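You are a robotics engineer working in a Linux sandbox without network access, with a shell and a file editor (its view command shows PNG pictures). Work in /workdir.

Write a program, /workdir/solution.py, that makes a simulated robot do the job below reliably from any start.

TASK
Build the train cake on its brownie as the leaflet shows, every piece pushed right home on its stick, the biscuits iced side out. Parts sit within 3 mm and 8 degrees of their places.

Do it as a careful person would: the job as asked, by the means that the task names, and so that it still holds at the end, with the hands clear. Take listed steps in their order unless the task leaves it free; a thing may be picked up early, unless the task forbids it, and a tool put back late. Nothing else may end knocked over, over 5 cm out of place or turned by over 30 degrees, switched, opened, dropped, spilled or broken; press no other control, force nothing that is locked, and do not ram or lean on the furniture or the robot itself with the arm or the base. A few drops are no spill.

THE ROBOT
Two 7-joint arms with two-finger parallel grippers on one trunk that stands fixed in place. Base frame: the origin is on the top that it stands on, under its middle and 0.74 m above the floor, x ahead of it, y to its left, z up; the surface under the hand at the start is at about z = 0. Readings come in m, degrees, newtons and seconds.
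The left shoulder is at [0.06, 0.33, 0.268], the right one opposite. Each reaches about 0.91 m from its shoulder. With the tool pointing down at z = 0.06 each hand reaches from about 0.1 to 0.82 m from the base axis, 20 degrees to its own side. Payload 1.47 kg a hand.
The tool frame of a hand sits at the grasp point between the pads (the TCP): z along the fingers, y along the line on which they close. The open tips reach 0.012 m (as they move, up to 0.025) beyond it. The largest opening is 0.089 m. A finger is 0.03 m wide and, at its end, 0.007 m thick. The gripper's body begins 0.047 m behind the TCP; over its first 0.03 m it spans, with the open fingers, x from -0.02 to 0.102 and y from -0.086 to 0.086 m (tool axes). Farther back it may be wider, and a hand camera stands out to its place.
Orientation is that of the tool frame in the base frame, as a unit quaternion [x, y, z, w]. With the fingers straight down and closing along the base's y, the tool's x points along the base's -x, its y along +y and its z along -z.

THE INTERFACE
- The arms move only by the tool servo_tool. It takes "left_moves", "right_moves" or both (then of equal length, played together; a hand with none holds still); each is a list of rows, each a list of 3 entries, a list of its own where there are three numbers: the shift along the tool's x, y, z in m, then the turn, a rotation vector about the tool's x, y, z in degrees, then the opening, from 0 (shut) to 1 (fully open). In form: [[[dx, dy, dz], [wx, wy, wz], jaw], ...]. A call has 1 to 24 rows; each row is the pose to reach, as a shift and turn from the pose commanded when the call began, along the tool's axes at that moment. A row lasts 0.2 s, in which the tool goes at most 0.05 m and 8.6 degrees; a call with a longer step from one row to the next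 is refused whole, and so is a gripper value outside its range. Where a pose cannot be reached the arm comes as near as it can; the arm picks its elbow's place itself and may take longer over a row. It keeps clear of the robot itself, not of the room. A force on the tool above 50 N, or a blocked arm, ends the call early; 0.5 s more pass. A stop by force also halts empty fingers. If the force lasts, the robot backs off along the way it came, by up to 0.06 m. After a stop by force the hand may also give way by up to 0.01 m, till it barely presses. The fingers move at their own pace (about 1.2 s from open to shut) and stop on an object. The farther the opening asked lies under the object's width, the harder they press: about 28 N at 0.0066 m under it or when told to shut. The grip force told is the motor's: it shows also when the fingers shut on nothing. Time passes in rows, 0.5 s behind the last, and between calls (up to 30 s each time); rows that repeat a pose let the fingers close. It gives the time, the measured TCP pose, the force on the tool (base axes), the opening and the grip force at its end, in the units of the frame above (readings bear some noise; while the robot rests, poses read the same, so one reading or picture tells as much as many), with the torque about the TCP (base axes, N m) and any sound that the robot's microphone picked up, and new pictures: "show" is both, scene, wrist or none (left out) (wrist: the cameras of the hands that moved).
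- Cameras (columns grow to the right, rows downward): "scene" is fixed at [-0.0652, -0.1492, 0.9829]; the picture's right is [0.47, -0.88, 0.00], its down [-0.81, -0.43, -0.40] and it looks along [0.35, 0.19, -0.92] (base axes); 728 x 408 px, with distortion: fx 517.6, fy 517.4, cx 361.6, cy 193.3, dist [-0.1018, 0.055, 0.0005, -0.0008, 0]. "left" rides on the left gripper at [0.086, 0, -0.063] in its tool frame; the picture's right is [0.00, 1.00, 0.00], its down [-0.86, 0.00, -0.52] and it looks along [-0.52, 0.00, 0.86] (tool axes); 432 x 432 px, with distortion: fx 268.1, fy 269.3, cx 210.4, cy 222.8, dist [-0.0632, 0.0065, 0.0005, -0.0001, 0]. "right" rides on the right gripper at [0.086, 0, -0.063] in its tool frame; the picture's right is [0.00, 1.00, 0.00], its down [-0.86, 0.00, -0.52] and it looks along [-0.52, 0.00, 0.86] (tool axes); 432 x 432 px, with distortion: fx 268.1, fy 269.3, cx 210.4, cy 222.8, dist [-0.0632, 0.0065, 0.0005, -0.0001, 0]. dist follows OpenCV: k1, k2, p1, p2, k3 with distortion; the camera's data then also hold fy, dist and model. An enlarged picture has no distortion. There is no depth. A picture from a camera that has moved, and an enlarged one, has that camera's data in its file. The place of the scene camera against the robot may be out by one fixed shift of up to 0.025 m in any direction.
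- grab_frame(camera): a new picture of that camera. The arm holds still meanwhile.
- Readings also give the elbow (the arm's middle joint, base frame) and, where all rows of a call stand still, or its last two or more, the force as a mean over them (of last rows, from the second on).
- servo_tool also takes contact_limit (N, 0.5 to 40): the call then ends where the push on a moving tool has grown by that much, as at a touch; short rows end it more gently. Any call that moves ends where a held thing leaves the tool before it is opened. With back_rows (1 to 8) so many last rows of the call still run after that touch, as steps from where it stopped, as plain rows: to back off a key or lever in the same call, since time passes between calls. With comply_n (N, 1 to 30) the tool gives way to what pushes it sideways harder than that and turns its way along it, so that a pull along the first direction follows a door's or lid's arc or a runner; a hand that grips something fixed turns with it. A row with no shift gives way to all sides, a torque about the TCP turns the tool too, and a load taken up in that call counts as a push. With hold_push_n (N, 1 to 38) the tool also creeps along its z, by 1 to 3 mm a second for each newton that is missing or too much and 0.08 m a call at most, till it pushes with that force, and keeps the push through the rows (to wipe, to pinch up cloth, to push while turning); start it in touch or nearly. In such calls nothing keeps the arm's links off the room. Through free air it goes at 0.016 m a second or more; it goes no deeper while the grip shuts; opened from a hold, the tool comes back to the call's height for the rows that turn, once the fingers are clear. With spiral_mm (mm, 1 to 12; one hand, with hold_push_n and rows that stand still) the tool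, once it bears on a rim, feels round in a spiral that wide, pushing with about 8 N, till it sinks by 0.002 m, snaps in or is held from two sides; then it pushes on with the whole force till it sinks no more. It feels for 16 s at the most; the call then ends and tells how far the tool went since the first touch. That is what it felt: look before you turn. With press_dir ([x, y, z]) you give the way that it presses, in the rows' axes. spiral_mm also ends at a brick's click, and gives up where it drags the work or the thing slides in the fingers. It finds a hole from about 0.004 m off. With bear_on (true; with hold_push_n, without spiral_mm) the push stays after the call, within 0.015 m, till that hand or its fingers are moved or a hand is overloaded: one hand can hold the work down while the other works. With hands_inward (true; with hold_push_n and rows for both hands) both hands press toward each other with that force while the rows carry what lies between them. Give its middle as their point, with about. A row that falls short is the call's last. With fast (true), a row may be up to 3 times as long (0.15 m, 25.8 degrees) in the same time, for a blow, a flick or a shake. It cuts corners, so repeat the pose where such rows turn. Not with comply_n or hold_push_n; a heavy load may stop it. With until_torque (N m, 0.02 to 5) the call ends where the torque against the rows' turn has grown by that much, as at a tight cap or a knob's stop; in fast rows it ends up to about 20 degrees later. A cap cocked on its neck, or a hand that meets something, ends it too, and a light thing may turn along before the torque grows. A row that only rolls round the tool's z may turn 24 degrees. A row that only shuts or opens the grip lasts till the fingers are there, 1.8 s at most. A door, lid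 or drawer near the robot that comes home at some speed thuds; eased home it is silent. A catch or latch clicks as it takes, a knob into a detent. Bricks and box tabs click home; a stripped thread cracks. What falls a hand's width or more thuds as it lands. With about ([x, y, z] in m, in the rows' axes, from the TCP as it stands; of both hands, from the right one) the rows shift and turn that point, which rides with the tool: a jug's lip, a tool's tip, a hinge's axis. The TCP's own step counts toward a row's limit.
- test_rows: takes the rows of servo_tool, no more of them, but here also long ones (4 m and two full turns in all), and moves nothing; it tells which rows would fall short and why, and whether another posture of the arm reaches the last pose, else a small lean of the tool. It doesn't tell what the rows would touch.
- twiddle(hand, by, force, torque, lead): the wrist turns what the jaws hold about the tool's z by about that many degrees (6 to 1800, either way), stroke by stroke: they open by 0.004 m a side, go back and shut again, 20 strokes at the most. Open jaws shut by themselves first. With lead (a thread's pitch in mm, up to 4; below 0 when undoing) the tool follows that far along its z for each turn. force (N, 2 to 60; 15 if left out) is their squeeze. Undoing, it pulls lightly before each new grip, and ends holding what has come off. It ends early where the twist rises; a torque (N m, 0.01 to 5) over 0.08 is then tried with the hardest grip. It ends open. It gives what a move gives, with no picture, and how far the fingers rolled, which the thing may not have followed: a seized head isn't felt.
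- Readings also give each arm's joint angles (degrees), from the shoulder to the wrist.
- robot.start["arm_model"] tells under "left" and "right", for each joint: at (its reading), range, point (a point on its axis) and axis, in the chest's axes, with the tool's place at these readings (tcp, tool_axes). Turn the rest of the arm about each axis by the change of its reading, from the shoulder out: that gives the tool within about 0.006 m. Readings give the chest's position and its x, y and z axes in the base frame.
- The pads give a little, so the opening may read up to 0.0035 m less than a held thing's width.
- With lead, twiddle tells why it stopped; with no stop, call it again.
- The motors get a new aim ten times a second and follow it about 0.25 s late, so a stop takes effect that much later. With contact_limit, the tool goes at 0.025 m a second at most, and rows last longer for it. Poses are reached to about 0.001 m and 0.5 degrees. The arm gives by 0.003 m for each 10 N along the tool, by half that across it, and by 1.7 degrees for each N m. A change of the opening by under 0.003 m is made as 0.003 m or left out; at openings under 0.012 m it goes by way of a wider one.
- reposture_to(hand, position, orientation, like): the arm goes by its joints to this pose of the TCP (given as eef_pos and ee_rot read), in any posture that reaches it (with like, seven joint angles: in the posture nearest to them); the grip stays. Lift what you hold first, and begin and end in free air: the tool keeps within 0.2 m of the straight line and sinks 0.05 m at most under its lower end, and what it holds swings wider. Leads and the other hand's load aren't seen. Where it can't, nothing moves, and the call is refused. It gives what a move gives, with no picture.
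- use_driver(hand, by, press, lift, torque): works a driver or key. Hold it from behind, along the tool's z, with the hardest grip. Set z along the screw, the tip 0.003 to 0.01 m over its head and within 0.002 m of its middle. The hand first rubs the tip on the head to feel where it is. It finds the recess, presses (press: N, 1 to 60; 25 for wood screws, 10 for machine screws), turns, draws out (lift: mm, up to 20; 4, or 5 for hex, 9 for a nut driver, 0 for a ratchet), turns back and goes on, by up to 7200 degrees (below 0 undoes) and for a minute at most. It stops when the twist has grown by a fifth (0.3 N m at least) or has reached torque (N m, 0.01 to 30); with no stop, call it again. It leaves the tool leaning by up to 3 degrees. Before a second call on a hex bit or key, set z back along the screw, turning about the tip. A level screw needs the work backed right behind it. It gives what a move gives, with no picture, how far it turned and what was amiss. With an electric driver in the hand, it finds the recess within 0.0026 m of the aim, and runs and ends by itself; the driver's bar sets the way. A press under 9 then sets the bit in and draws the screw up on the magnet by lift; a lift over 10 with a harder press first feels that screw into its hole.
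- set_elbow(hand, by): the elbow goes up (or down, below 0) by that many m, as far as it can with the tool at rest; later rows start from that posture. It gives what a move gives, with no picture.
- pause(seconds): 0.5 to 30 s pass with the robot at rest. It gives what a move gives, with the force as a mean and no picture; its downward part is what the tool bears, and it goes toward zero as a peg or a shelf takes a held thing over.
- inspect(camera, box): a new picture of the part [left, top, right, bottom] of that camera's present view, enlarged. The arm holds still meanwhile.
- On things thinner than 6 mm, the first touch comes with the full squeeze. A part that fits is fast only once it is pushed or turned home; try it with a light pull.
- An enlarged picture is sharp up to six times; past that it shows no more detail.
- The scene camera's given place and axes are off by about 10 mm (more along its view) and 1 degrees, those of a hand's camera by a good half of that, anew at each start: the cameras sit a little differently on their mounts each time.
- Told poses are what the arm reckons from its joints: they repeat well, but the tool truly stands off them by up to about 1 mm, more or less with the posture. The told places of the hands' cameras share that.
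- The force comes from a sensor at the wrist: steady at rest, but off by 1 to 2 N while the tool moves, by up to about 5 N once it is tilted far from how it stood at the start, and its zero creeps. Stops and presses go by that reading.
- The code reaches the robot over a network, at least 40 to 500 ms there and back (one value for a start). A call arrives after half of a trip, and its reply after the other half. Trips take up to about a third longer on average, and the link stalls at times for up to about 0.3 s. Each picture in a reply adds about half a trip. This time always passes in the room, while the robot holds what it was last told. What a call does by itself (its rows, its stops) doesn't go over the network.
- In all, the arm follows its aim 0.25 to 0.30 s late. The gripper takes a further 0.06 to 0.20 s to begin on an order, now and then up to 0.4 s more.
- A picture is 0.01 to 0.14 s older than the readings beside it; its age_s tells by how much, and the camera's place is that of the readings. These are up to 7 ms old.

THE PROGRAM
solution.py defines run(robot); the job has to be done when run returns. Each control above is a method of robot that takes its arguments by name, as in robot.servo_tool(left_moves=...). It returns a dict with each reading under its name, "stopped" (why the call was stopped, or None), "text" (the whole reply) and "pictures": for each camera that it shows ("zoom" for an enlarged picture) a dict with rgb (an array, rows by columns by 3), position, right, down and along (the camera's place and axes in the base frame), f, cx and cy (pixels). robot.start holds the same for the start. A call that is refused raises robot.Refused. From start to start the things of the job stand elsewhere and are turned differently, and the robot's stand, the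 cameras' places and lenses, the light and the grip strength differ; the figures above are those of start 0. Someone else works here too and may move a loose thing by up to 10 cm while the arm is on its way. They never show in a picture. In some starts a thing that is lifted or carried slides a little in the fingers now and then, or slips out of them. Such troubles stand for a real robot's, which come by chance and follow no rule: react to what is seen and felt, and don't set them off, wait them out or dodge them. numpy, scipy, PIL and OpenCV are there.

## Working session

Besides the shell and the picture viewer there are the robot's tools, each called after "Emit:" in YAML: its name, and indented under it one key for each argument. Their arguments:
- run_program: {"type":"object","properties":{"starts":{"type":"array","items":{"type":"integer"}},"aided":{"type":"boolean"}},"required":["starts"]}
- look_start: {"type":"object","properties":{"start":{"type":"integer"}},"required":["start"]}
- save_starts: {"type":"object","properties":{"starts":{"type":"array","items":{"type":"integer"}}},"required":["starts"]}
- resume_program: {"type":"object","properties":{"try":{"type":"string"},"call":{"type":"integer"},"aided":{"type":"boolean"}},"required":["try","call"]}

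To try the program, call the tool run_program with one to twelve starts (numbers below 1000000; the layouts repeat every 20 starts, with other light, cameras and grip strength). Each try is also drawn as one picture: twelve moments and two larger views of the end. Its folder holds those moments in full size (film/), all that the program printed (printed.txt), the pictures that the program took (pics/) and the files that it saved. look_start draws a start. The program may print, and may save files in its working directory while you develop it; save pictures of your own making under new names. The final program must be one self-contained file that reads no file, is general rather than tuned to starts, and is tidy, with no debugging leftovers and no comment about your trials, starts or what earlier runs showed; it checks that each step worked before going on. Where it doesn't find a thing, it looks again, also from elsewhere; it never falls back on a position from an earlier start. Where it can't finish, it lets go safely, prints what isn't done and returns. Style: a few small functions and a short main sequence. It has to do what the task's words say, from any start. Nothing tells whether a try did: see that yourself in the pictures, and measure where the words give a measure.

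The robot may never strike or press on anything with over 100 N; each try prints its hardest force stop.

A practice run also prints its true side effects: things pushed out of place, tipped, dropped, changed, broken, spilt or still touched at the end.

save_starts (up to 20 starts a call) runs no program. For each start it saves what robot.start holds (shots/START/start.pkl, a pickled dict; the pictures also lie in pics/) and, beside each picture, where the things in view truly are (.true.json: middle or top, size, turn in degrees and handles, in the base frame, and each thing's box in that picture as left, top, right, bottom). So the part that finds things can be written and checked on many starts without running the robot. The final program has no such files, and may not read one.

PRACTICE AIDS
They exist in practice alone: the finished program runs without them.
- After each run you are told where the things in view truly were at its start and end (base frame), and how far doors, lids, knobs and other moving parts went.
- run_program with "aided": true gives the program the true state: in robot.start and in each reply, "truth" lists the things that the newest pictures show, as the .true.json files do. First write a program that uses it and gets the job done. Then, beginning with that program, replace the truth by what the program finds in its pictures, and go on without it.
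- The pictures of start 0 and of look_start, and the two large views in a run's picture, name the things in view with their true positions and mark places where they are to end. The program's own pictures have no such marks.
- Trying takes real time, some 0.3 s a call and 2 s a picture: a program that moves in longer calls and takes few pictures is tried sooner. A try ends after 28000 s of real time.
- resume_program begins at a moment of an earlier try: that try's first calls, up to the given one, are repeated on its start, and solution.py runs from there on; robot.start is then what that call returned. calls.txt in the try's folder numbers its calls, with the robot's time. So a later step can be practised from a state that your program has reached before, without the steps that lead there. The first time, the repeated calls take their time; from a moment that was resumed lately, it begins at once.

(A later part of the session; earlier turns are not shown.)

```bash
cd /workdir && cat src/e_scene.py src/f_plan.py
```

```text
# ---------------------------------------------------------------- what stands where

SURE, CLEAR = 0.42, 0.6  # the merits from which a find is believed, and from which no better one is looked for


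def clearance(poses, bulk, things, enough=0.03, fatal=0):
    """How near (m, between fatal and enough) the bulk comes to the table and the things at these tool poses."""
    poses, (points, margins) = np.array(poses), bulk
    points = (points @ poses[:, :3, :3].transpose(0, 2, 1) + poses[:, None, :3, 3]).reshape(-1, 3)
    margins = np.tile(margins, len(poses))
    least, squares = min(enough, (points[:, 2] - margins).min()), (points * points).sum(1)
    for thing in things:
        shape, centre = thing.shape, thing.centre
        near = np.flatnonzero(squares - 2 * points @ centre + centre @ centre < (shape.radius + margins + least) ** 2)
        local = apply(inv(thing.T), points[near])
        inside = (abs(local - shape.centre) - (shape.high - shape.low) / 2).max(1) < margins[near] + least
        if least > fatal and inside.any():
            least = min(least, (shape.distance(local[inside]) - margins[near[inside]]).min())
    return least


class Scene:
    """The two arms and all things on the table. The train is the brownie, followed by the pieces on it."""

    def __init__(self, robot):
        self.arms = [Arm(robot, 'left'), Arm(robot, 'right')]
        self.fixed, self.loose, self.train = [Thing(stand_shape(), LEVEL)], [], []

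    def others(self, *but):
        but += tuple(arm.load for arm in self.arms)
        return [thing for thing in self.train + self.loose + self.fixed if thing not in but]

    def holder(self, piece):
        return next((arm for arm in self.arms if arm.load is piece), None)

    def put(self, thing, T):
        """Notes a thing's place; the brownie takes its pieces along."""
        for piece in self.train[1:] if thing.kind is CHASSIS else []:
            piece.T = T @ inv(thing.T) @ piece.T
        thing.T = T

    def way(self, arm, T):
        """A way for the hand to a pose, high enough to pass over everything."""
        bulk = arm.bulk()
        for height in (0.19, 0.22, 0.25, 0.28, 0.31, 0.34, 0.37):
            way = arm.route(arm.aim, T, height)
            lowest = min(apply(pose_, bulk[0])[:, 2].min() for pose_ in way[:-1])
            if lowest > 0.168 and clearance(way[1:-2], bulk, self.fixed[1:]) > 0.02:
                break
        return way

    def make_room(self, arm=None):
        """Parks all other arms."""
        for other in self.arms:
            if other is not arm and apart(other.aim, other.parking)[0] > 0.05:
                other.move(*self.way(other, other.parking))

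    def rise(self, arm):
        """Lifts a hand over everything, slanting outward if the robot's own body is in the way."""
        for x, y in ((0, 0), (70, 0), (0, 70 * arm.sign), (70, 70 * arm.sign)):
            T = shift(x, y, max(0, 200 - arm.aim[2, 3] / MM)) @ arm.aim
            clear = x == y == 0 or clearance(between(arm.aim, T, 0.02), arm.bulk(), self.others()) > 0
            if clear and arm.reaches([T]):
                return arm.move(T)

    def reaches(self, arm, *poses):
        self.make_room(arm)
        if arm.reaches(self.way(arm, poses[0]) + list(poses[1:])):
            return True
        arm.refused.append(poses[-1])
        return False

    def travel(self, arm, T):
        self.make_room(arm)
        arm.move(*self.way(arm, T))

    def glance(self, arm, target, azimuth, tilt, distance):
        """A view of the target from as near to that viewpoint as the arm gets."""
        with contextlib.suppress(Trouble):
            self.travel(arm, arm.viewpoint(np.array(target), arm.sign * azimuth, tilt, distance))
        return arm.look()

    def circle(self, target, distance, count, thing=None):
        """Brings a hand to a few viewpoints round the target, well apart, and yields its arm at each."""
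        arms = [arm for arm in self.arms if arm.load] or sorted(self.arms, key=lambda arm: -arm.sign * target[1])
        taken, others = [], self.others(thing) if thing else []
        for arm in arms:
            poses = np.array([arm.viewpoint(target, azimuth, tilt, distance)
                              for azimuth in range(0, 360, 20) for tilt in (18, 0)])
            for strain, T in sorted(zip(arm.strain(poses) + [0, 3] * 18, poses), key=lambda option: option[0]):
                eye = (T @ arm.mount)[:3, 3]
                ray = (target - eye)[None]
                if (len(taken) < count and strain < np.inf and all(unit(ray) @ other < 0.72 for other in taken)
                        and all(other.cast(eye, ray)[0] > 0.93 for other in others)
                        and clearance([T, lifted(T, 0.05)], arm.bulk(), self.others()) > 0.02 and self.reaches(arm, T)):
                    taken.append(unit(ray)[0])
                    self.travel(arm, T)
                    yield arm
            if len(taken) > 1:
                break

    def sweep(self):
        """Views of the whole table."""
        return [arm.look() for y in (0.42, 0.15, -0.15, -0.42) for x in (0.24, 0.45)
                for arm in self.circle(np.array([x, y, 0.02]), 0.37, 2)]

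    def calibrate(self, arm):
        """Finds the brownie, and from several views of it how the camera truly sits on the hand."""
        for y in (0, 0.08, -0.08, 0.18, -0.18, 0):
            views = [self.glance(arm, [0.29, y, 0], 0, 5, 0.4)]
            brownie, merit = search_brownie(views, [])
            if merit < SURE:
                continue
            target = brownie.centre * [1, 1, 0.4]
            views += [self.glance(arm, target, *angles, 0.32) for angles in ((-100, 5), (-45, -35), (10, 20), (75, 5))]
            brownie, _ = fit(brownie, views, [], (20, 20, 2, 0.5, 0.5, 10), (10, 8, 6, 4, 3), calibrate=True)
            brownie = brownie.at(upright(refine(brownie, views, [])[0].T))
            brownie, quality = fit(brownie, views, [], (20, 20, 2, 0.5, 0.5, 10), (3, 2, 1.5, 1, 0.7), calibrate=True)
            note('calibrated', arm.side, quality, brownie, (inv(views[0].told) @ views[0].T)[:3, 3] * 1e3)
            if quality > 0.5:
                arm.eye, self.train = inv(views[0].told) @ views[0].T, [brownie]
                return views
        raise Trouble('the brownie is not to be seen')

    def survey(self, kinds):
        """Finds the brownie, the leaflet, the boards and all pieces."""
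        views = []
        for arm in self.arms:
            views += self.calibrate(arm)
            views += [self.glance(arm, [x, arm.sign * y, 0], azimuth, 14, 0.37) for x, y, azimuth in
                      ((0.27, 0.19, 0), (0.38, 0.29, -90), (0.33, 0.36, -15), (0.38, 0.27, 80))]
        leaflet, merit = search(LEAFLET, views, self.others())
        if merit < 0.33:
            views += [self.glance(self.arms[1], [0.48, y, 0.05], -20, -45, 0.4) for y in (0, -0.2)]
            leaflet, merit = search(LEAFLET, views, self.others())
        if merit > 0.33:
            sheet = Thing(leaflet_shape(), leaflet.T)
            self.fixed.append(fit(sheet, views, self.others(), (10, 10, 2, 1, 1, 5), (12, 8, 5, 3, 2, 1))[0])
        note('leaflet', merit, leaflet)
        swept = False
        for kind in sorted(kinds, key=PLAINEST_FIRST.index):
            piece, merit = search(kind, views, self.others())
            if merit < SURE and not swept:
                views, swept = views + self.sweep(), True
                piece, merit = search(kind, views, self.others())
            note('found', kind.name, merit, piece)
            if piece is None:
                raise Trouble(f'no {kind.name} is to be seen')
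            if kind is LARGE:
                board, quality = find_board(piece, views, self.others() + [piece])
                self.fixed += [board] * int(quality > 0.25)
                note('board', quality, board)
            self.loose.append(piece)

    def recheck(self, thing, views):
        """Corrects a thing's place from the views; tells whether it is there."""
        others = self.others(thing)
        found, merit = refine(thing, views, others)
        if merit < CLEAR and thing.kind is not CHASSIS:
            found, merit = max((found, merit), search(thing.kind, views, others, thing.heart[:2], (0.04, 0.04), CLEAR),
                               key=lambda find: find[1])
        note('  recheck', thing.kind.name, merit, found, thing)
        if merit > SURE and not found.overlaps([other for other in self.loose if other is not thing]) and (
                thing.kind is not BOILER or right_way_round(found, views, others) > 0.15):
            self.put(thing, found.T)
            return True
        return False

    def locate(self, thing):
        """Looks at a thing from nearby. If it is gone, looks round its last place, then over the whole table.

        Returns wide views of its surroundings.
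        """
        phantoms, brownie = [], thing.kind is CHASSIS
        for attempt in range(4):
            pairs = [(arm.look(), arm.look(thing)) for arm in self.circle(thing.centre, 0.33 if brownie else 0.25, 2 + attempt // 2, thing)]
            if self.recheck(thing, [close for _, close in pairs]):
                return [wide for wide, _ in pairs]
            phantoms += [thing.at(thing.T)] * (attempt > 0)
            others, middle = self.others(thing, *self.train * brownie) + phantoms, thing.centre
            views = self.sweep() if attempt == 1 else [arm.look() for arm in self.circle(middle, 0.38, 3)]
            found, merit = (search_brownie(views, others) if brownie else search(thing.kind, views, others)
                            if attempt == 1 else search(thing.kind, views, others, middle[:2], (0.18, 0.18)))
            note('  search', thing.kind.name, merit, found)
            if merit > 0.3:
                self.put(thing, found.T)
        raise Trouble(f'the {thing.kind.name} is not to be seen')

    def confirm(self, thing, view):
        """A thing's place, slightly corrected from one view. Raises Moved if it should show there and doesn't."""
        others = self.others(thing)
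        shown = view.shows(thing.points, others)
        if shown.mean() < 0.4 and shown.sum() < 300:
            return thing.T
        found, quality = fit(thing, [view], others, (1.5, 1.5, 1, 1.5, 1.5, 2), (4, 3, 2, 1.2, 0.7))
        note('  confirm', thing.kind.name, quality, found, thing)
        if quality < 0.3 or apart(found.T, thing.T)[0] > 5 * MM:
            dump(view, [found], others)
            raise Moved(f'the {thing.kind.name} has been moved')
        return found.T

    def locate_with_neighbours(self, piece):
        """Locates a piece, and any thing that should show near it but has been moved."""
        views = self.locate(piece)
        for thing in self.train[:1] + self.loose:
            view = max(views, key=lambda view: view.shows(thing.points[::7], self.others(thing)).mean())
            try:
                if np.linalg.norm(thing.centre - piece.centre) < thing.shape.radius + 0.2:
                    self.confirm(thing, view)
            except Moved:
                self.locate(thing)


# ---------------------------------------------------------------- choosing how to hold a piece

Plan = collections.namedtuple('Plan', 'arm grasp places')


class Stop:
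    """Where a piece is taken or left: poses that are equally good, and the straight way out along an axis.

    The fingers open there by gap (mm), and may reach under the piece by so many mm. A piece that is in the hand
    already has its grasp, and is allowed some slack.
    """

    def __init__(self, scene, piece, places, gap, under, axis=EZ, travel=0):
        holder = scene.holder(piece)
        self.arms, self.slack = ([holder], 2 * MM) if holder else (scene.arms, 0)
        self.grasps = [Grasp(inv(holder.held), holder.width, 0)] if holder else piece.kind.grasps
        self.piece, self.places, self.obstacles = piece, np.array(places), scene.others(piece)
        self.gap, self.axis, self.travel = gap * MM, axis, travel * MM
        self.poses = self.places @ np.array([grasp.T for grasp in self.grasps])[:, None]
        self.crowds = np.full(self.poses.shape[:2], -1.0)
        floors = (self.places[:, 2, :3] @ piece.at(LEVEL).points.T).min(1) - under * MM + self.places[:, 2, 3]
        tips = np.array([[[x, y * grasp.width / MM, finger_reach(grasp.width / MM)] for x in (-15, 15) for y in (-0.5, 0.5)]
                         for grasp in self.grasps]) * MM
        lowest = np.einsum('gpi,gti->gpt', self.poses[..., 2, :3], tips).min(2) + self.poses[..., 2, 3]
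        self.crowds[lowest < floors - self.slack] = np.inf

    def path(self, T):
        """The tool's poses: clear of the stick with the piece, clear of the piece without it, and at the place."""
        return pose(self.axis * (self.travel + 5 * MM)) @ T, T @ shift(0, 0, -45), T

    def crowding(self, g, p):
        """A cost for how near the hand comes to other things on its ways in and out; infinite if it touches."""
        out, back, T = self.path(self.poses[g, p])
        width = self.grasps[g].width
        empty, shut = hand_points(width + self.gap), hand_points(width - 2 * MM * self.piece.kind.soft)
        sliding = [T @ shift(0, 0, -mm) for mm in (9, 18, 30)]
        if not self.slack and clearance([T] + sliding, empty, [self.piece.at(self.places[p])], enough=MM) <= 0:
            return np.inf
        least = np.inf
        for bulk, poses in ((empty, [T]), (shut, [T]), (empty, sliding + [lifted(back, h) for h in (0, 0.04, 0.1)]),
                            (shut, [lifted(out, h) for h in (0, 0.012, 0.03, 0.06, 0.11)])):
            least = min(least, clearance(poses, bulk, self.obstacles, enough=8 * MM, fatal=-self.slack))
            if least < -self.slack:
                return np.inf
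        return 3 * np.exp(-least / (1.5 * MM)) + 8 * self.blind(T, self.places[p])

    def blind(self, T, place):
        """Whether other things hide from the camera the hole that a piece's own stick goes into."""
        eye, hole = apply(T, CAMERA), apply(place, self.travel * EZ + np.array([[15, 0, -16], [-15, 0, -16]]) * MM)
        return self.piece.kind.pegged and self.travel > 0 and any(
            thing.cast(eye, hole - eye)[0].min() < 1 for thing in self.obstacles)


def choose(scene, *stops):
    """The easiest arm and grasp that serve at all stops, with the piece's place at each; None if there is none."""
    arms, grasps_ = stops[0].arms, stops[0].grasps
    base, reached, strains = np.array([grasp.cost for grasp in grasps_]), set(), None
    for _ in range(7000):
        strains = strains or [np.array([arm.strain(stop.poses) for arm in arms]) for stop in stops]
        costs = [strain + np.maximum(stop.crowds, 0) for strain, stop in zip(strains, stops)]
        totals = base + sum(cost.min(2) for cost in costs)
        a, g = np.unravel_index(totals.argmin(), totals.shape)
        if totals[a, g] == np.inf:
            break
        picks = [(stop, cost[a, g].argmin()) for stop, cost in zip(stops, costs)]
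        unseen = [(stop, p) for stop, p in picks if stop.crowds[g, p] < 0]
        untried = [(stop, p) for stop, p in picks if (a, g, stop, p) not in reached]
        if unseen:
            stop, p = unseen[-1]
            stop.crowds[g, p] = stop.crowding(g, p)
        elif untried:
            stop, p = untried[-1]
            out, back, T = stop.path(stop.poses[g, p])
            if scene.reaches(arms[a], lifted(out, 0.03), out, back, T):
                reached.add((a, g, stop, p))
            else:
                note('  refused', arms[a].side, T)
                strains = None
        else:
            note('plan', arms[a].side, totals[a, g], 'grasp', base[g], 'strain', [s[a, g, p] for s, (_, p) in zip(strains, picks)],
                 'crowd', [stop.crowds[g, p] for stop, p in picks], 'checks', _, *[stop.poses[g, p] for stop, p in picks])
            return Plan(arms[a], grasps_[g], [stop.places[p] for stop, p in picks])
    note('no plan', len(stops), _)
    return None


def taking(scene, piece):
    return Stop(scene, piece, piece.kind.alike(piece.T), 11, 0)


def seating(scene, piece, step, short=0):
    """The piece on its stick, so many mm short of its seat."""
    seat = step.base(scene).T @ step.seat @ shift(0, 0, short)
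    return Stop(scene, piece, piece.kind.alike(seat), 6, 30, seat[:3, 2], step.travel - short)


def roomy_spots(scene, piece):
    """Three new level spots for a piece, on the boards or the bare table, with much room round them."""
    def room(free):
        return cv2.distanceTransform(np.pad(free, 1).astype(np.uint8), cv2.DIST_L2, 5)[1:-1, 1:-1] * step

    step, eye, spots = 5 * MM, np.array([0.35, 0, 50]), [piece.centre]
    floor = np.stack(np.meshgrid(np.arange(0.2, 0.56, step), np.arange(-0.52, 0.52, step), [0]), -1)[:, :, 0]
    depths = [thing.cast(eye, floor.reshape(-1, 3) - eye)[0] for thing in scene.others(piece)]
    heights = np.maximum(1 - np.min(depths, axis=0), 0).reshape(floor.shape[:2]) * eye[2]
    floor[..., 2] = (heights > 4 * MM) * 8 * MM
    level = np.maximum(room(heights < 4 * MM), room(abs(heights - 8 * MM) < 3 * MM)) > piece.shape.radius
    clear = np.minimum(room(heights < 11 * MM), 0.08)
    lane = np.where(floor[..., 1] > 0, np.roll(clear, -20, 0), np.roll(clear, 20, 0))  # for a hand that leans outward
    merit = level * (clear + piece.kind.pegged * np.minimum(lane, clear)) - 0.06 * np.linalg.norm(floor - piece.centre, axis=2)
    for _ in range(3):
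        merit[np.linalg.norm(floor - spots[-1], axis=2) < 0.05] = -1
        spots.append(floor.reshape(-1, 3)[merit.argmax()])
    return spots[1:]


def laying(scene, piece, rest, yaws):
    """The piece just above a roomy spot, to rest there in that way, at one of the yaws (90 is outward)."""
    rest = pose([0, 0, 6 * MM - piece.at(rest).points[:, 2].min()] - piece.at(rest).centre * [1, 1, 0]) @ rest
    places = [T for spot in roomy_spots(scene, piece) for yaw in yaws
              for T in piece.kind.alike(pose(spot) @ turn(EZ, np.sign(spot[1] + 1e-9) * yaw) @ rest, 180)]
    return Stop(scene, piece, places, 6, 6)


def choose_laying(scene, piece, *before):
    """A plan that ends with the piece laid down: in its usual way and with its top outward, if it can be."""
    ways = itertools.product(piece.kind.rests, ([90], [60, 120], [-90, -60, -120]))
    return next(filter(None, (choose(scene, *before, laying(scene, piece, *way)) for way in ways)), None)
```

```bash
cd /workdir && cat src/g_job.py; cat debug.py
```

```text
# ---------------------------------------------------------------- taking and leaving a piece

def grip(arm, piece, width):
    """Closes the fingers on a piece, which they bring to their middle."""
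    arm.set_jaw(width - piece.kind.squeeze * MM)
    arm.rest()
    note('  grip', piece.kind.squeeze, arm.get('opening') * 1e3, arm.get('grasp_force'))
    if not arm.gripping():
        arm.set_jaw(width + 11 * MM)
        raise Trouble(f'the fingers found no {piece.kind.name}')
    arm.load, arm.held, arm.width = piece, inv(arm.T) @ piece.T, width
    arm.held[1, 3] -= apply(arm.held, piece.kind.heart)[1]


def release(arm):
    """Opens the fingers and draws them back from the piece."""
    arm.load = None
    arm.set_jaw(arm.width + 6 * MM)
    arm.move(arm.aim @ shift(0, 0, -45), step=0.01)


def come_down(scene, arm, T, thing):
    """Brings the hand to a pose near a thing, unless the thing is seen from above to have been moved."""
    *way, _ = scene.way(arm, T)
    if apart(arm.aim, T)[0] > 0.06:
        scene.make_room(arm)
        arm.move(*way)
        scene.confirm(thing, arm.look(thing))
        arm.move(T, step=0.02)
    else:
        scene.travel(arm, T)


def close_in(arm, T):
    """Slides the open fingers round a piece. If their tips meet the ground just before, they stay a little higher."""
    try:
        arm.move(T @ shift(0, 0, -30), T, step=0.005, contact_limit=5)
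    except Trouble:
        note('  touched', (arm.T - T)[:3, 3] * 1e3, arm.get('contact_force'))
        if apart(arm.T, T)[0] > 3 * MM:
            raise
        arm.move(lifted(arm.T, MM))


def take(scene, arm, piece, grasp):
    """Brings the hand over a piece, makes sure that it is still there, and grips it."""
    arm.set_jaw(grasp.width + 11 * MM)
    come_down(scene, arm, piece.T @ grasp.T @ shift(0, 0, -45), piece)
    view = arm.look(piece)
    piece.T, arm.aim = scene.confirm(piece, view), arm.T
    dump(view, [piece], scene.others(piece))
    try:
        close_in(arm, piece.T @ grasp.T)
        grip(arm, piece, grasp.width)
    except Trouble:
        arm.refused.append(piece.T @ grasp.T)
        arm.move(arm.aim @ shift(0, 0, -45), step=0.01)
        raise


def sight_load(scene, arm):
    """Sees how the piece sits in the fingers, where it may have slid."""
    piece, closing = arm.load, arm.held[1, :3]
    squash = pose(0, np.eye(3) - piece.kind.soft * max(0, 1 - arm.get('opening') / arm.width) * np.outer(closing, closing))
    views, axes, finds = [arm.look(piece)], arm.T[:3, :3], []
    slides = [(0, 0, 0, 1.5), (0, 0, 0, 4), (0, 0, 0, 8), (0, 4, 0, 3), (0, 9, 0, 5), (7, 0, 0, 5), (-7, 0, 0, 5),
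              (0, -6, 0, 5), (0, 0, 12, 4), (0, 0, -12, 4), (0, 0, 28, 6), (0, 0, -28, 6)]
    for x, z, angle, reach in slides:
        pads = arm.T @ shift(0, 0, 18)
        guess = piece.at(pads @ shift(x, 0, z) @ turn(EY, angle) @ inv(pads) @ arm.T @ arm.held @ squash)
        finds.append(fit(guess, views, scene.others(), (3, 0.5, 3, 2, 8, 2), np.geomspace(reach, 0.5, 6), axes))
        if finds[-1][1] > 0.88:
            break
    found, quality = max(finds, key=lambda find: find[1] + 0.04 * (find is finds[0]))
    note('  in hand', quality, len(finds), Thing(piece.shape, inv(arm.T) @ found.T @ inv(squash)), piece.at(arm.held), arm.get('grasp_force'))
    dump(views[0], [found])
    if quality < 0.25 or not arm.gripping():
        raise Trouble(f'the {piece.kind.name} is not to be seen in the fingers')
    piece.T = found.T @ inv(squash)
    arm.held = inv(arm.T) @ piece.T
    if piece.kind.pegged and (quality < 0.6 or steepness(inv(arm.held)) > 0.87):
        raise Trouble(f'the stick of the {piece.kind.name} is not to be seen')


def pick_up(scene, piece, plan):
    piece.T = plan.places[0]
    take(scene, plan.arm, piece, plan.grasp)
    plan.arm.move(lifted(plan.arm.aim, 0.035), step=0.005)
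    sight_load(scene, plan.arm)


def feel_along(arm, home, axis, start, end, limit):
    """Slides the load along the axis from start to end, in mm before the tool pose home, till it meets limit (N).

    It gives way to what pushes it sideways. Returns how far out it stopped.
    """
    arm.rest()
    idle, give, out = arm.get('contact_force'), np.zeros(3), start
    while out > end:
        out = max(end, out - (1.5 if out < 3.5 else min(out - 3, 3 if start - out < 11 else 20)))
        for _ in range(3):
            arm.move(pose(axis * out * MM + give) @ home)
            force = arm.get('contact_force') - idle
            push = force @ axis
            sideways = force - push * axis
            give += sideways * 0.25 * MM * (np.linalg.norm(sideways) > 1)
            note('    out', out, 'push', push, 'side', sideways, 'g', arm.get('grasp_force'), (arm.T - arm.aim)[:3, 3] * 1e3)
            if push < limit or np.linalg.norm(sideways) < max(1.5, 0.5 * push):
                break
        if push > limit:
            break
    note('  felt to', out)
    return out


def lay_down(scene, arm):
    """Lays the load down where there is room, if possible in the way from which it is best taken."""
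    piece = arm.load
    if plan := choose_laying(scene, piece):
        home = plan.places[0] @ inv(arm.held)
    else:
        spot = roomy_spots(scene, piece)[0]
        home = hand_pose(0, np.degrees(rotvec(arm.bearing(spot)[:3, :3])[2]))
        home = pose(spot + [0, 0, 0.006 - apply(home, arm.bulk()[0])[:, 2].min()]) @ home
    scene.travel(arm, lifted(home, 0.04))
    arm.move(lifted(home, 0.006), step=0.005, contact_limit=5)
    feel_along(arm, lifted(home, -0.006), EZ, 12, -6, 1.2)
    release(arm)


def free_hands(scene):
    """After trouble: lays down what a hand still holds, and notes where a lost piece will have fallen."""
    for arm in scene.arms:
        with contextlib.suppress(Trouble):
            if arm.load and arm.gripping():
                lay_down(scene, arm)
        with contextlib.suppress(Trouble):
            if arm.load and not arm.gripping():
                arm.load.T = pose(arm.load.centre * [1, 1, 0]) @ arm.load.kind.rests[0]
                release(arm)
            scene.rise(arm)


# ---------------------------------------------------------------- the job

HOME = 1.5  # how far (mm) a piece may seem to stand off its seat


class Step:
    """A piece's seat on the brownie or the boiler (mm). It slides on against its own z, over a travel (mm).

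    Let go of so many mm short of the seat, it still stays on.
    """

    def __init__(self, name, kind, on, position, attitude, travel, short):
        self.name, self.kind, self.on, self.seat = name, kind, on, shift(position) @ attitude
        self.travel, self.shorts = travel, (0, short)

    def base(self, scene):
        return next(thing for thing in scene.train if thing.kind is self.on)


STEPS = [Step('front right wheel', SMALL, CHASSIS, (47, -42.7, 36.4), turn(EX, 90), 16.3, 8),
         Step('rear right wheel', LARGE, CHASSIS, (-57, -42.7, 42.4), turn(EX, 90), 16.3, 8),
         Step('front left wheel', SMALL, CHASSIS, (47, 42.7, 36.4), turn(EX, -90), 16.3, 8),
         Step('rear left wheel', LARGE, CHASSIS, (-57, 42.7, 42.4), turn(EX, -90), 16.3, 8),
         Step('right buffer', RING, CHASSIS, (91.1, -21, 38.1), turn(EY, 90), 19.4, 9.5),
         Step('left buffer', RING, CHASSIS, (91.1, 21, 38.1), turn(EY, 90), 19.4, 9.5),
         Step('boiler', BOILER, CHASSIS, (25, 0, 80.2), LEVEL, 22.4, 10),
         Step('boiler door', BISCUIT, BOILER, (56.8, 0, 2), turn(EY, 90), 16, 8),
         Step('cab', CAB, CHASSIS, (-60, 0, 56), LEVEL, 81.4, 10),
         Step('roof', ROOF, CHASSIS, (-60, 0, 124.3), LEVEL, 13.5, 6),
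         Step('dome', GUMDROP, BOILER, (-27, 0, 25.8), LEVEL, 20, 12),
         Step('funnel', FUNNEL, BOILER, (27, 0, 26), LEVEL, 20, 12)]

BOILER_SEAT = next(step.seat for step in STEPS if step.kind is BOILER)


def sight_base(scene, base, views):
    """Corrects the place of the brownie or the boiler from views of it; tells whether it is still there."""
    guess = base if base.kind is CHASSIS else base.at(scene.train[0].T @ BOILER_SEAT)
    found, quality = fit(guess, views, scene.others(base), (2, 2, 0.7, 0.2, 0.2, 1.5), (5, 3, 2, 1.2, 0.7), base.T[:3, :3])
    note('  base', quality, found, guess)
    dump(views[0], [found], scene.others(base))
    if quality > 0.35:
        scene.put(base, found.T)
    return quality > 0.35


def line_up(scene, arm, step):
    """Brings the load before the tip of its stick. Gives the piece's seat, and how far short (mm) the hand must stop."""
    base = step.base(scene)
    for _ in range(5):
        for short in step.shorts:
            stop = seating(scene, arm.load, step, short)
            if plan := choose(scene, stop):
                break
        else:
            break
        place = inv(base.T) @ plan.places[0]
        planned = stop.path(base.T @ place @ inv(arm.held))[0]
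        try:
            come_down(scene, arm, lifted(planned, 0.03), scene.train[0])
            sight_load(scene, arm)
            if not sight_base(scene, base, [arm.look(base)]):
                raise Moved(f'the {base.kind.name} has been moved')
        except Moved:
            scene.locate(scene.train[0])
            continue
        before = stop.path(base.T @ place @ inv(arm.held))[0]
        distance, degrees = apart(before, planned)
        if distance < 6 * MM and degrees < 6:
            arm.aim = arm.T
            arm.move(lifted(before, 0.03), before, step=0.005, contact_limit=5)
            return pose(-stop.axis * short * MM) @ base.T @ place, short
    raise Trouble(f'the {step.name} cannot be lined up')


def slide_on(scene, arm, step, home, axis, short):
    """Slides the load along its stick; tells whether it went on. A piece that can swivel is watched for a miss."""
    start, entered, held = step.travel + 5, step.travel - 6, arm.held
    try:
        if arm.load.kind.pegged:
            out = feel_along(arm, home, axis, start, entered, 2.3)
            sight_load(scene, arm)
            distance, degrees = apart(arm.held, held)
            if out > entered or distance > 4 * MM or degrees > 14:
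                return False
            start = entered
        return feel_along(arm, home, axis, start, short or -3, 2.3) < step.travel - 7
    except Trouble:
        if arm.gripping():
            arm.move(pose(axis * (step.travel + 5) * MM) @ home, step=0.004)
            raise
        return True


def push_on(scene, arm, step):
    """Puts the load on its stick, and lets go of it once it is as far on as the hand can bring it."""
    base, piece, start = step.base(scene), arm.load, step.travel + 5
    for _ in range(3):
        seat, short = line_up(scene, arm, step)
        seat = inv(base.T) @ seat
        sight_load(scene, arm)
        sight_base(scene, base, [arm.look(base)])
        home, axis, arm.aim = base.T @ seat @ inv(arm.held), (base.T @ step.seat)[:3, 2], arm.T
        arm.move(pose(axis * start * MM) @ home)
        if slide_on(scene, arm, step, home, axis, short):
            scene.loose.remove(piece)
            scene.train.append(piece)
            return release(arm)
        arm.move(pose(axis * start * MM) @ home, step=0.004)
    raise Trouble(f'the {step.name} does not go on')


def push_home(scene, piece, step, gap):
    """Grips a piece that stands off its seat by gap (mm) anew, and pushes it home."""
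    plan = choose(scene, seating(scene, piece, step))
    if plan is None:
        raise Trouble(f'the {step.name} cannot be reached')
    axis = (step.base(scene).T @ step.seat)[:3, 2]
    piece.T = pose(axis * gap * MM) @ plan.places[0]
    take(scene, plan.arm, piece, plan.grasp)
    try:
        feel_along(plan.arm, pose(-axis * gap * MM) @ plan.arm.aim, axis, gap, -3, 3.2)
    finally:
        release(plan.arm)


def standing_off(scene, piece, step, views, least):
    """How far (mm) a piece stands off its seat; infinite unless the least share of its edges shows it on its stick."""
    seat, others, finds = step.base(scene).T @ step.seat, scene.others(piece), []
    place = min(piece.kind.alike(seat), key=lambda T: apart(T, piece.T)[1])
    for gap, reach in ((0, 1.5), (0, 4), (4, 4), (8, 4), (12, 4)):
        guess = piece.at(pose(seat[:3, 2] * gap * MM) @ place)
        finds.append(fit(guess, views, others, (0.7, 0.7, 4, 3, 3, 2), np.geomspace(reach, 0.6, 5), seat[:3, :3]))
        if finds[-1][1] > 0.85:
            break
    found, quality = max(finds, key=lambda find: find[1])
    note('  seated', step.name, quality, len(finds), inv(place) @ found.T)
    dump(views[0], [found], others)
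    if quality < least:
        return np.inf
    piece.T = found.T
    return (inv(seat) @ found.T)[2, 3] / MM


def check_seat(scene, piece, step):
    """How far (mm) a piece stands off its seat: seen from where a hand is, and from better places if in doubt."""
    base, arm = step.base(scene), min(scene.arms, key=lambda arm: apart(arm.T, piece.T)[0])
    sight_base(scene, base, [arm.look(base)])
    gap = standing_off(scene, piece, step, [arm.look(piece)], 0.55)
    if gap > HOME:
        wide, close = zip(*[(arm.look(base), arm.look(piece)) for arm in scene.circle(piece.centre, 0.25, 2, piece)])
        if not sight_base(scene, base, wide):
            scene.locate(scene.train[0])
            raise Trouble('the brownie has been moved')
        gap = standing_off(scene, piece, step, close, 0.7 if piece.kind is GUMDROP else 0.45)
    return gap


def move_aside(scene, piece, start):
    """Lays a piece down at a roomy spot, if a hand can take it; tells whether it could."""
    if plan := choose_laying(scene, piece, start):
        pick_up(scene, piece, plan)
        lay_down(scene, plan.arm)
    return plan is not None


def bring(scene, piece, step):
    """Puts a piece on its stick. Where no grasp serves for that, it lays the piece, or what is in the way, elsewhere."""
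    scene.locate_with_neighbours(piece)
    start, end = taking(scene, piece), seating(scene, piece, step)
    if plan := choose(scene, start, end) or choose(scene, start, seating(scene, piece, step, step.shorts[1])):
        pick_up(scene, piece, plan)
        return push_on(scene, plan.arm, step)
    seat_free = choose(scene, end)
    if not (seat_free and move_aside(scene, piece, start)):
        crowded = piece.centre if seat_free else end.places[0, :3, 3]
        neighbour = min(set(scene.loose) - {piece}, key=lambda thing: thing.distance(crowded[None])[0], default=piece)
        scene.locate(neighbour)
        move_aside(scene, neighbour, taking(scene, neighbour))


def mount(scene, piece, step):
    """Works on a step till its piece is seen to be home."""
    for _ in range(8):
        try:
            if piece in scene.loose:
                bring(scene, piece, step)
            if piece in scene.train:
                gap = check_seat(scene, piece, step)
                if gap <= HOME:
                    return
                if gap < np.inf:
                    push_home(scene, piece, step, gap)
                else:
                    scene.train.remove(piece)
                    scene.loose.append(piece)
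        except Trouble as trouble:
            note('TROUBLE', trouble)
            free_hands(scene)
    raise Trouble(f'the {step.name} could not be put on')


def allot(scene):
    """The piece for each step: of two alike, the nearer one."""
    pieces = {}
    for step in STEPS:
        spare = [piece for piece in scene.loose if piece.kind is step.kind and piece not in pieces.values()]
        pieces[step] = min(spare, key=lambda piece: apart(piece.T, scene.train[0].T @ step.seat)[0])
    return pieces


def unseated(scene, pieces):
    """Looks at the train from both sides; gives the steps whose pieces do not seem to be home."""
    brownie = scene.train[0]
    views = [scene.glance(arm, brownie.centre, azimuth, 25, 0.3) for arm in scene.arms for azimuth in (40, 110)]
    sight_base(scene, brownie, views)
    return [step for step, piece in pieces.items() if standing_off(scene, piece, step, views, 0.35) > 2]


def run(robot):
    scene, todo = Scene(robot), list(STEPS)
    try:
        scene.survey([step.kind for step in STEPS])
        pieces = allot(scene)
        for final in (False, True):
            while todo:
                note('=====', todo[0].name, scene.arms[0].read['time'], scene.arms[1].read['time'])
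                mount(scene, pieces[todo[0]], todo[0])
                todo.pop(0)
            todo = [] if final else unseated(scene, pieces)
    except Trouble as trouble:
        print(f'Stopped: {trouble}. Not done: {", ".join(step.name for step in todo)}.')
    with contextlib.suppress(Trouble):
        free_hands(scene)
        scene.make_room()




# ---------------------------------------------------------------- development only
import time as _time, pickle as _pickle
_D = {}
_N = [0]; _T0 = _time.time(); _LOG = open('log.txt', 'w')


def _fmt(x, previous):
    if isinstance(x, Thing):
        if isinstance(previous, Thing):
            return 'd' + _fmt(pose((previous.T - x.T)[:3, 3], previous.T[:3, :3] @ inv(x.T[:3, :3])), None)
        return '@' + _fmt(x.centre * 1e3, None)
    if isinstance(x, np.ndarray) and x.shape == (4, 4):
        if x[2, 2] < -0.2:
            return '<%s az %.0f lean %.0f to %.0f>' % (_fmt(x[:3, 3] * 1e3, None), np.degrees(np.arctan2(x[1, 0], x[0, 0])), np.degrees(np.arccos(min(1, -x[2, 2]))), np.degrees(np.arctan2(-x[1, 2], -x[0, 2])))
        return '<%s %s>' % (_fmt(x[:3, 3] * 1e3, None), _fmt(np.degrees(rotvec(x[:3, :3])), None))
    if isinstance(x, (np.ndarray, list)) and np.ndim(x): return '[' + ' '.join('%.1f' % v for v in x) + ']'
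    if isinstance(x, (float, np.floating, np.ndarray)): return '%.2f' % x
    return str(x)


def note(*items, level=1):
    print('%4.0f' % (_time.time() - _T0), *[_fmt(x, p) for x, p in zip(items, (None,) + items)], file=_LOG, flush=True)


def dump(view, things, others=()):
    im = np.clip((view.tone / 16) ** 2 - 6, 0, 255).astype(np.uint8).copy()
    for t in things:
        for u, v in view.project(visible_edges(t, view, others)[0]):
            cv2.circle(im, (int(u * 16), int(v * 16)), 12, (0, 255, 255), -1, cv2.LINE_AA, 4)
    _N[0] += 1
    tag = lambda t: (t.kind.name if t.kind else None, t.T)
    _D[_N[0]] = dict(told=view.told, T=view.T, f=view.f, hand=(view.hand[0].T, view.hand[0].shape.boxes[0][0][1] * 2), load=[tag(t) for t in view.hand[1:]], things=[tag(t) for t in things], others=[tag(t) for t in others], eye=inv(view.told) @ view.T, balance=view.balance)
    _pickle.dump(_D, open('dumps.pkl', 'wb'))
    cv2.imwrite('d%03d.jpg' % _N[0], im[..., ::-1]); print('     (d%03d)' % _N[0], file=_LOG)
cv2.setNumThreads(1)
try:
    import threadpoolctl; threadpoolctl.threadpool_limits(1)
except Exception as _e:
    import os as _os; print('threads', _os.environ.get('OMP_NUM_THREADS'), _os.environ.get('OPENBLAS_NUM_THREADS'), file=_LOG)

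_init = View.__init__
def _init2(self, picture, eye, balance, hand):
    _init(self, picture, eye, balance, hand); self.balance = balance
View.__init__ = _init2

_run = run
def run(robot):
    try:
        _run(robot)
    except Exception:
        import traceback; print(traceback.format_exc(), file=_LOG, flush=True); print('CRASH, see log')
```

```bash
cd /workdir && cat ih.py ihl.py t23.py dg.py ed.py m.py; ls runs | tail -40
```

```text
"""collect in-hand views of gumdrop/funnel"""
from rp import *
out=[]
for d in sorted(glob.glob('runs/0[23]*_start*')):
    if not os.path.exists(d+'/dumps.pkl') or d[5:8] in('027','028','029','031','032','033'): continue
    D=pickle.load(open(d+'/dumps.pkl','rb'));L=open(d+'/log.txt').read().split('\n')
    J=[(f,json.load(open(f))) for f in sorted(glob.glob(d+'/pics/*zoom.json'),key=lambda f:int(os.path.basename(f).split('_')[0]))]
    k=0;seq=0;n0=len(out)
    for i,l in enumerate(L):
        if '  grip' in l: seq+=1
        m=re.match(r'\s+\(d(\d+)\)',l)
        if not m: continue
        n=int(m[1]);x=D.get(n)
        if x is None or 'eye' not in x: continue
        hit=[j for j in range(k,len(J)) if abs(J[j][1]['f']-x['f'])<.01 and np.abs(np.array(J[j][1]['position'])-x['told'][:3,3]).max()<1e-6]
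        if not hit: continue
        k=hit[0]
        if 'in hand' in L[i-1] and x['things'][0][0] in('gumdrop','funnel'):
            out.append(dict(run=d[5:],n=n,seq=seq,file=J[k][0][:-5]+'.png',line=L[i-1],prev=L[i-2],**x))
    print(d,len(out)-n0)
pickle.dump(out,open('v/ih.pkl','wb'))
from rp import *
DATA=pickle.load(open('v/ih.pkl','rb'))
KINDS={k.name:k for k in PLAINEST_FIRST+[CHASSIS]}
def mk(x):
    Th,w=x['hand'];v=View(pic(x['file']),x['eye'],x['balance'],[Thing(hand_shape(w),Th)])
    k=KINDS[x['things'][0][0]]
    return v,Thing(k.shape,x['things'][0][1],k),Th
def desc(t,Th):
    H=inv(Th)@t.T;z=H[:3,2]
    return np.r_[H[:3,3]*1e3,np.degrees(np.arctan2(-z[0],-z[2])),np.degrees(np.arcsin(z[1])),apply(H,-.02*EZ)*1e3]
"""replay in-hand sequences with the present estimator"""
from ihl import *
import functools
@functools.lru_cache
def dumps(run): return pickle.load(open(f'runs/{run}/dumps.pkl','rb'))
def others_of(x):
    D=dumps(x['run'])
    for n in (x['n']+1,x['n']-1,x['n']-2,x['n']-3):
        if n in D and D[n]['others']:
            o=[Thing(KINDS[k].shape,T,KINDS[k]) for k,T in D[n]['others']+D[n]['things'] if k in KINDS and k!=x['things'][0][0]]
            return o
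    return []
class FakeArm:
    gripping=True
    def get(s,n): return s.opening if n=='opening' else 0
    def look(s,p): return s.view
class FakeScene:
    def others(s): return s.o
LOG=[]
def note(*a): LOG.append(a)
dump=lambda *a:None
import dev;dev.note=note;dev.dump=dump
arm,scene,last=FakeArm(),FakeScene(),None;ims=[]
which=sys.argv[1];show_=[int(a) for a in sys.argv[2:]]
for i,x in enumerate(DATA):
    if not x['things'][0][0].startswith(which): continue
    v,t,Th=mk(x);arm.view,arm.T,arm.opening,scene.o=v,Th,x['hand'][1],others_of(x)
    if (x['run'],x['seq'])!=last:
        last=x['run'],x['seq'];d=np.array(re.findall(r'-?\d+\.\d',x['line'].split('d<')[1])[:6],float)
        H=inv(Th)@t.T;arm.held=pose(H[:3,3]-d[:3]*MM,Rotation.from_rotvec(-np.radians(d[3:])).as_matrix()@H[:3,:3])
        arm.load=t.at(Th@arm.held);arm.width=.023 if which=='gum' else .0315 if arm.opening>.025 else .018
        print('--',x['run'],' '*10,np.round(desc(arm.load,Th),1)[[0,1,2,3,5,6,7]])
    try: sight_load(scene,arm)
    except Trouble as e: print(i,e);continue
    print('%3d %.2f %2d'%(i,LOG[-1][1],LOG[-1][2]),'old',x['line'].split('hand')[1].split()[0],'%4.0f'%desc(t,Th)[3],np.round(desc(arm.load,Th),1)[[0,1,2,3,5,6,7]],'F' if 'felt' in x['prev'] else '')
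    if i in show_:
        im=overlay(v,[arm.load],others=scene.o)[...,::-1];im=cv2.resize(im,(500,500));cv2.putText(im,str(i),(5,25),0,.8,(0,0,255),2);ims.append(im)
if ims:
    while len(ims)%3: ims.append(ims[0]*0)
    cv2.imwrite('v/m.jpg',np.vstack([np.hstack(ims[i:i+3]) for i in range(0,len(ims),3)]))
import sys,glob,re
for f in sorted(glob.glob(f'runs/{sys.argv[1]}_start*/log.txt'),key=lambda f:int(re.search(r'start(\d+)',f)[1])):
    L=open(f).read().split('\n');step='';out=[];last=None;cnt=0
    for l in L:
        t=l[5:].strip()
        if t.startswith('====='): step=' '.join(t.split()[1:-2])
        w=t.split()
        bad=t.startswith(('TROUBLE','search','neighbour','refused','touched','no plan'))
        if t.startswith('found') and float(re.search(r'(\d\.\d+)',t)[1])<.47: bad=True
        if t.startswith('calibrated') and float(w[2])<.65: bad=True
        if t.startswith('seated'):
            q=float(re.search(r'(\d\.\d+)',t)[1]);z=float(re.search(r'<\[([^\]]*)\]',t)[1].split()[2])
            bad=q<.42 or abs(z)>1.45
        if t.startswith('in hand'):
            m=re.search(r'd<\[([^\]]*)\] \[([^\]]*)\]',t);bad=float(w[2])<.55 or max(abs(float(x)) for x in m[1].split())>2.6 or max(abs(float(x)) for x in m[2].split())>6
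        if t.startswith('recheck'): bad=float(re.search(r'(\d\.\d+)',t)[1])<.47
        if t.startswith(('confirm','base')): bad=float(re.search(r'(\d\.\d+)',t)[1])<.45
        if t.startswith('felt to'): bad=float(w[2])>1.6 and float(w[2])!=14
        if bad:
            key=(step,t[:14])
            if key==last: cnt+=1;continue
            if cnt: out[-1]+=' x%d'%(cnt+1)
            last=key;cnt=0;out.append('  %s|%s| %s'%(l[:4],step[:12],t[:105]))
    print(f[5:-8],L[-2][:4],len(out));print('\n'.join(out[:int(sys.argv[2]) if len(sys.argv)>2 else 12]))
def sub(f,*pairs):
    p='/workdir/src/'+f;s=open(p).read()
    for a,b in pairs:
        assert a in s,(f,a)
        s=s.replace(a,b)
    open(p,'w').write(s)
import sys,cv2,numpy as np
d=sys.argv[1];ids=sys.argv[2:]
ims=[cv2.resize(cv2.imread(f'runs/{d}/d{int(i):03d}.jpg'),(500,500)) for i in ids]
for im,i in zip(ims,ids): cv2.putText(im,i,(5,25),0,.8,(0,0,255),2)
c=min(3,len(ims))
while len(ims)%c: ims.append(ims[0]*0)
cv2.imwrite('v/m.jpg',np.vstack([np.hstack(ims[i:i+c]) for i in range(0,len(ims),c)]))
026_start45
026_start8
027_start8
028_start8
029_start8
030_start1
030_start10
030_start3
030_start8
031_start8
032_start8
033_start8
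034_start31
034_start32
034_start33
034_start34
034_start35
034_start36
034_start37
034_start38
034_start39
034_start46
034_start48
034_start49
035_start40
035_start41
035_start42
035_start43
035_start44
035_start47
035_start54
035_start55
035_start57
035_start65
035_start68
035_start69
036_start37
036_start46
036_start48
036_start54
```

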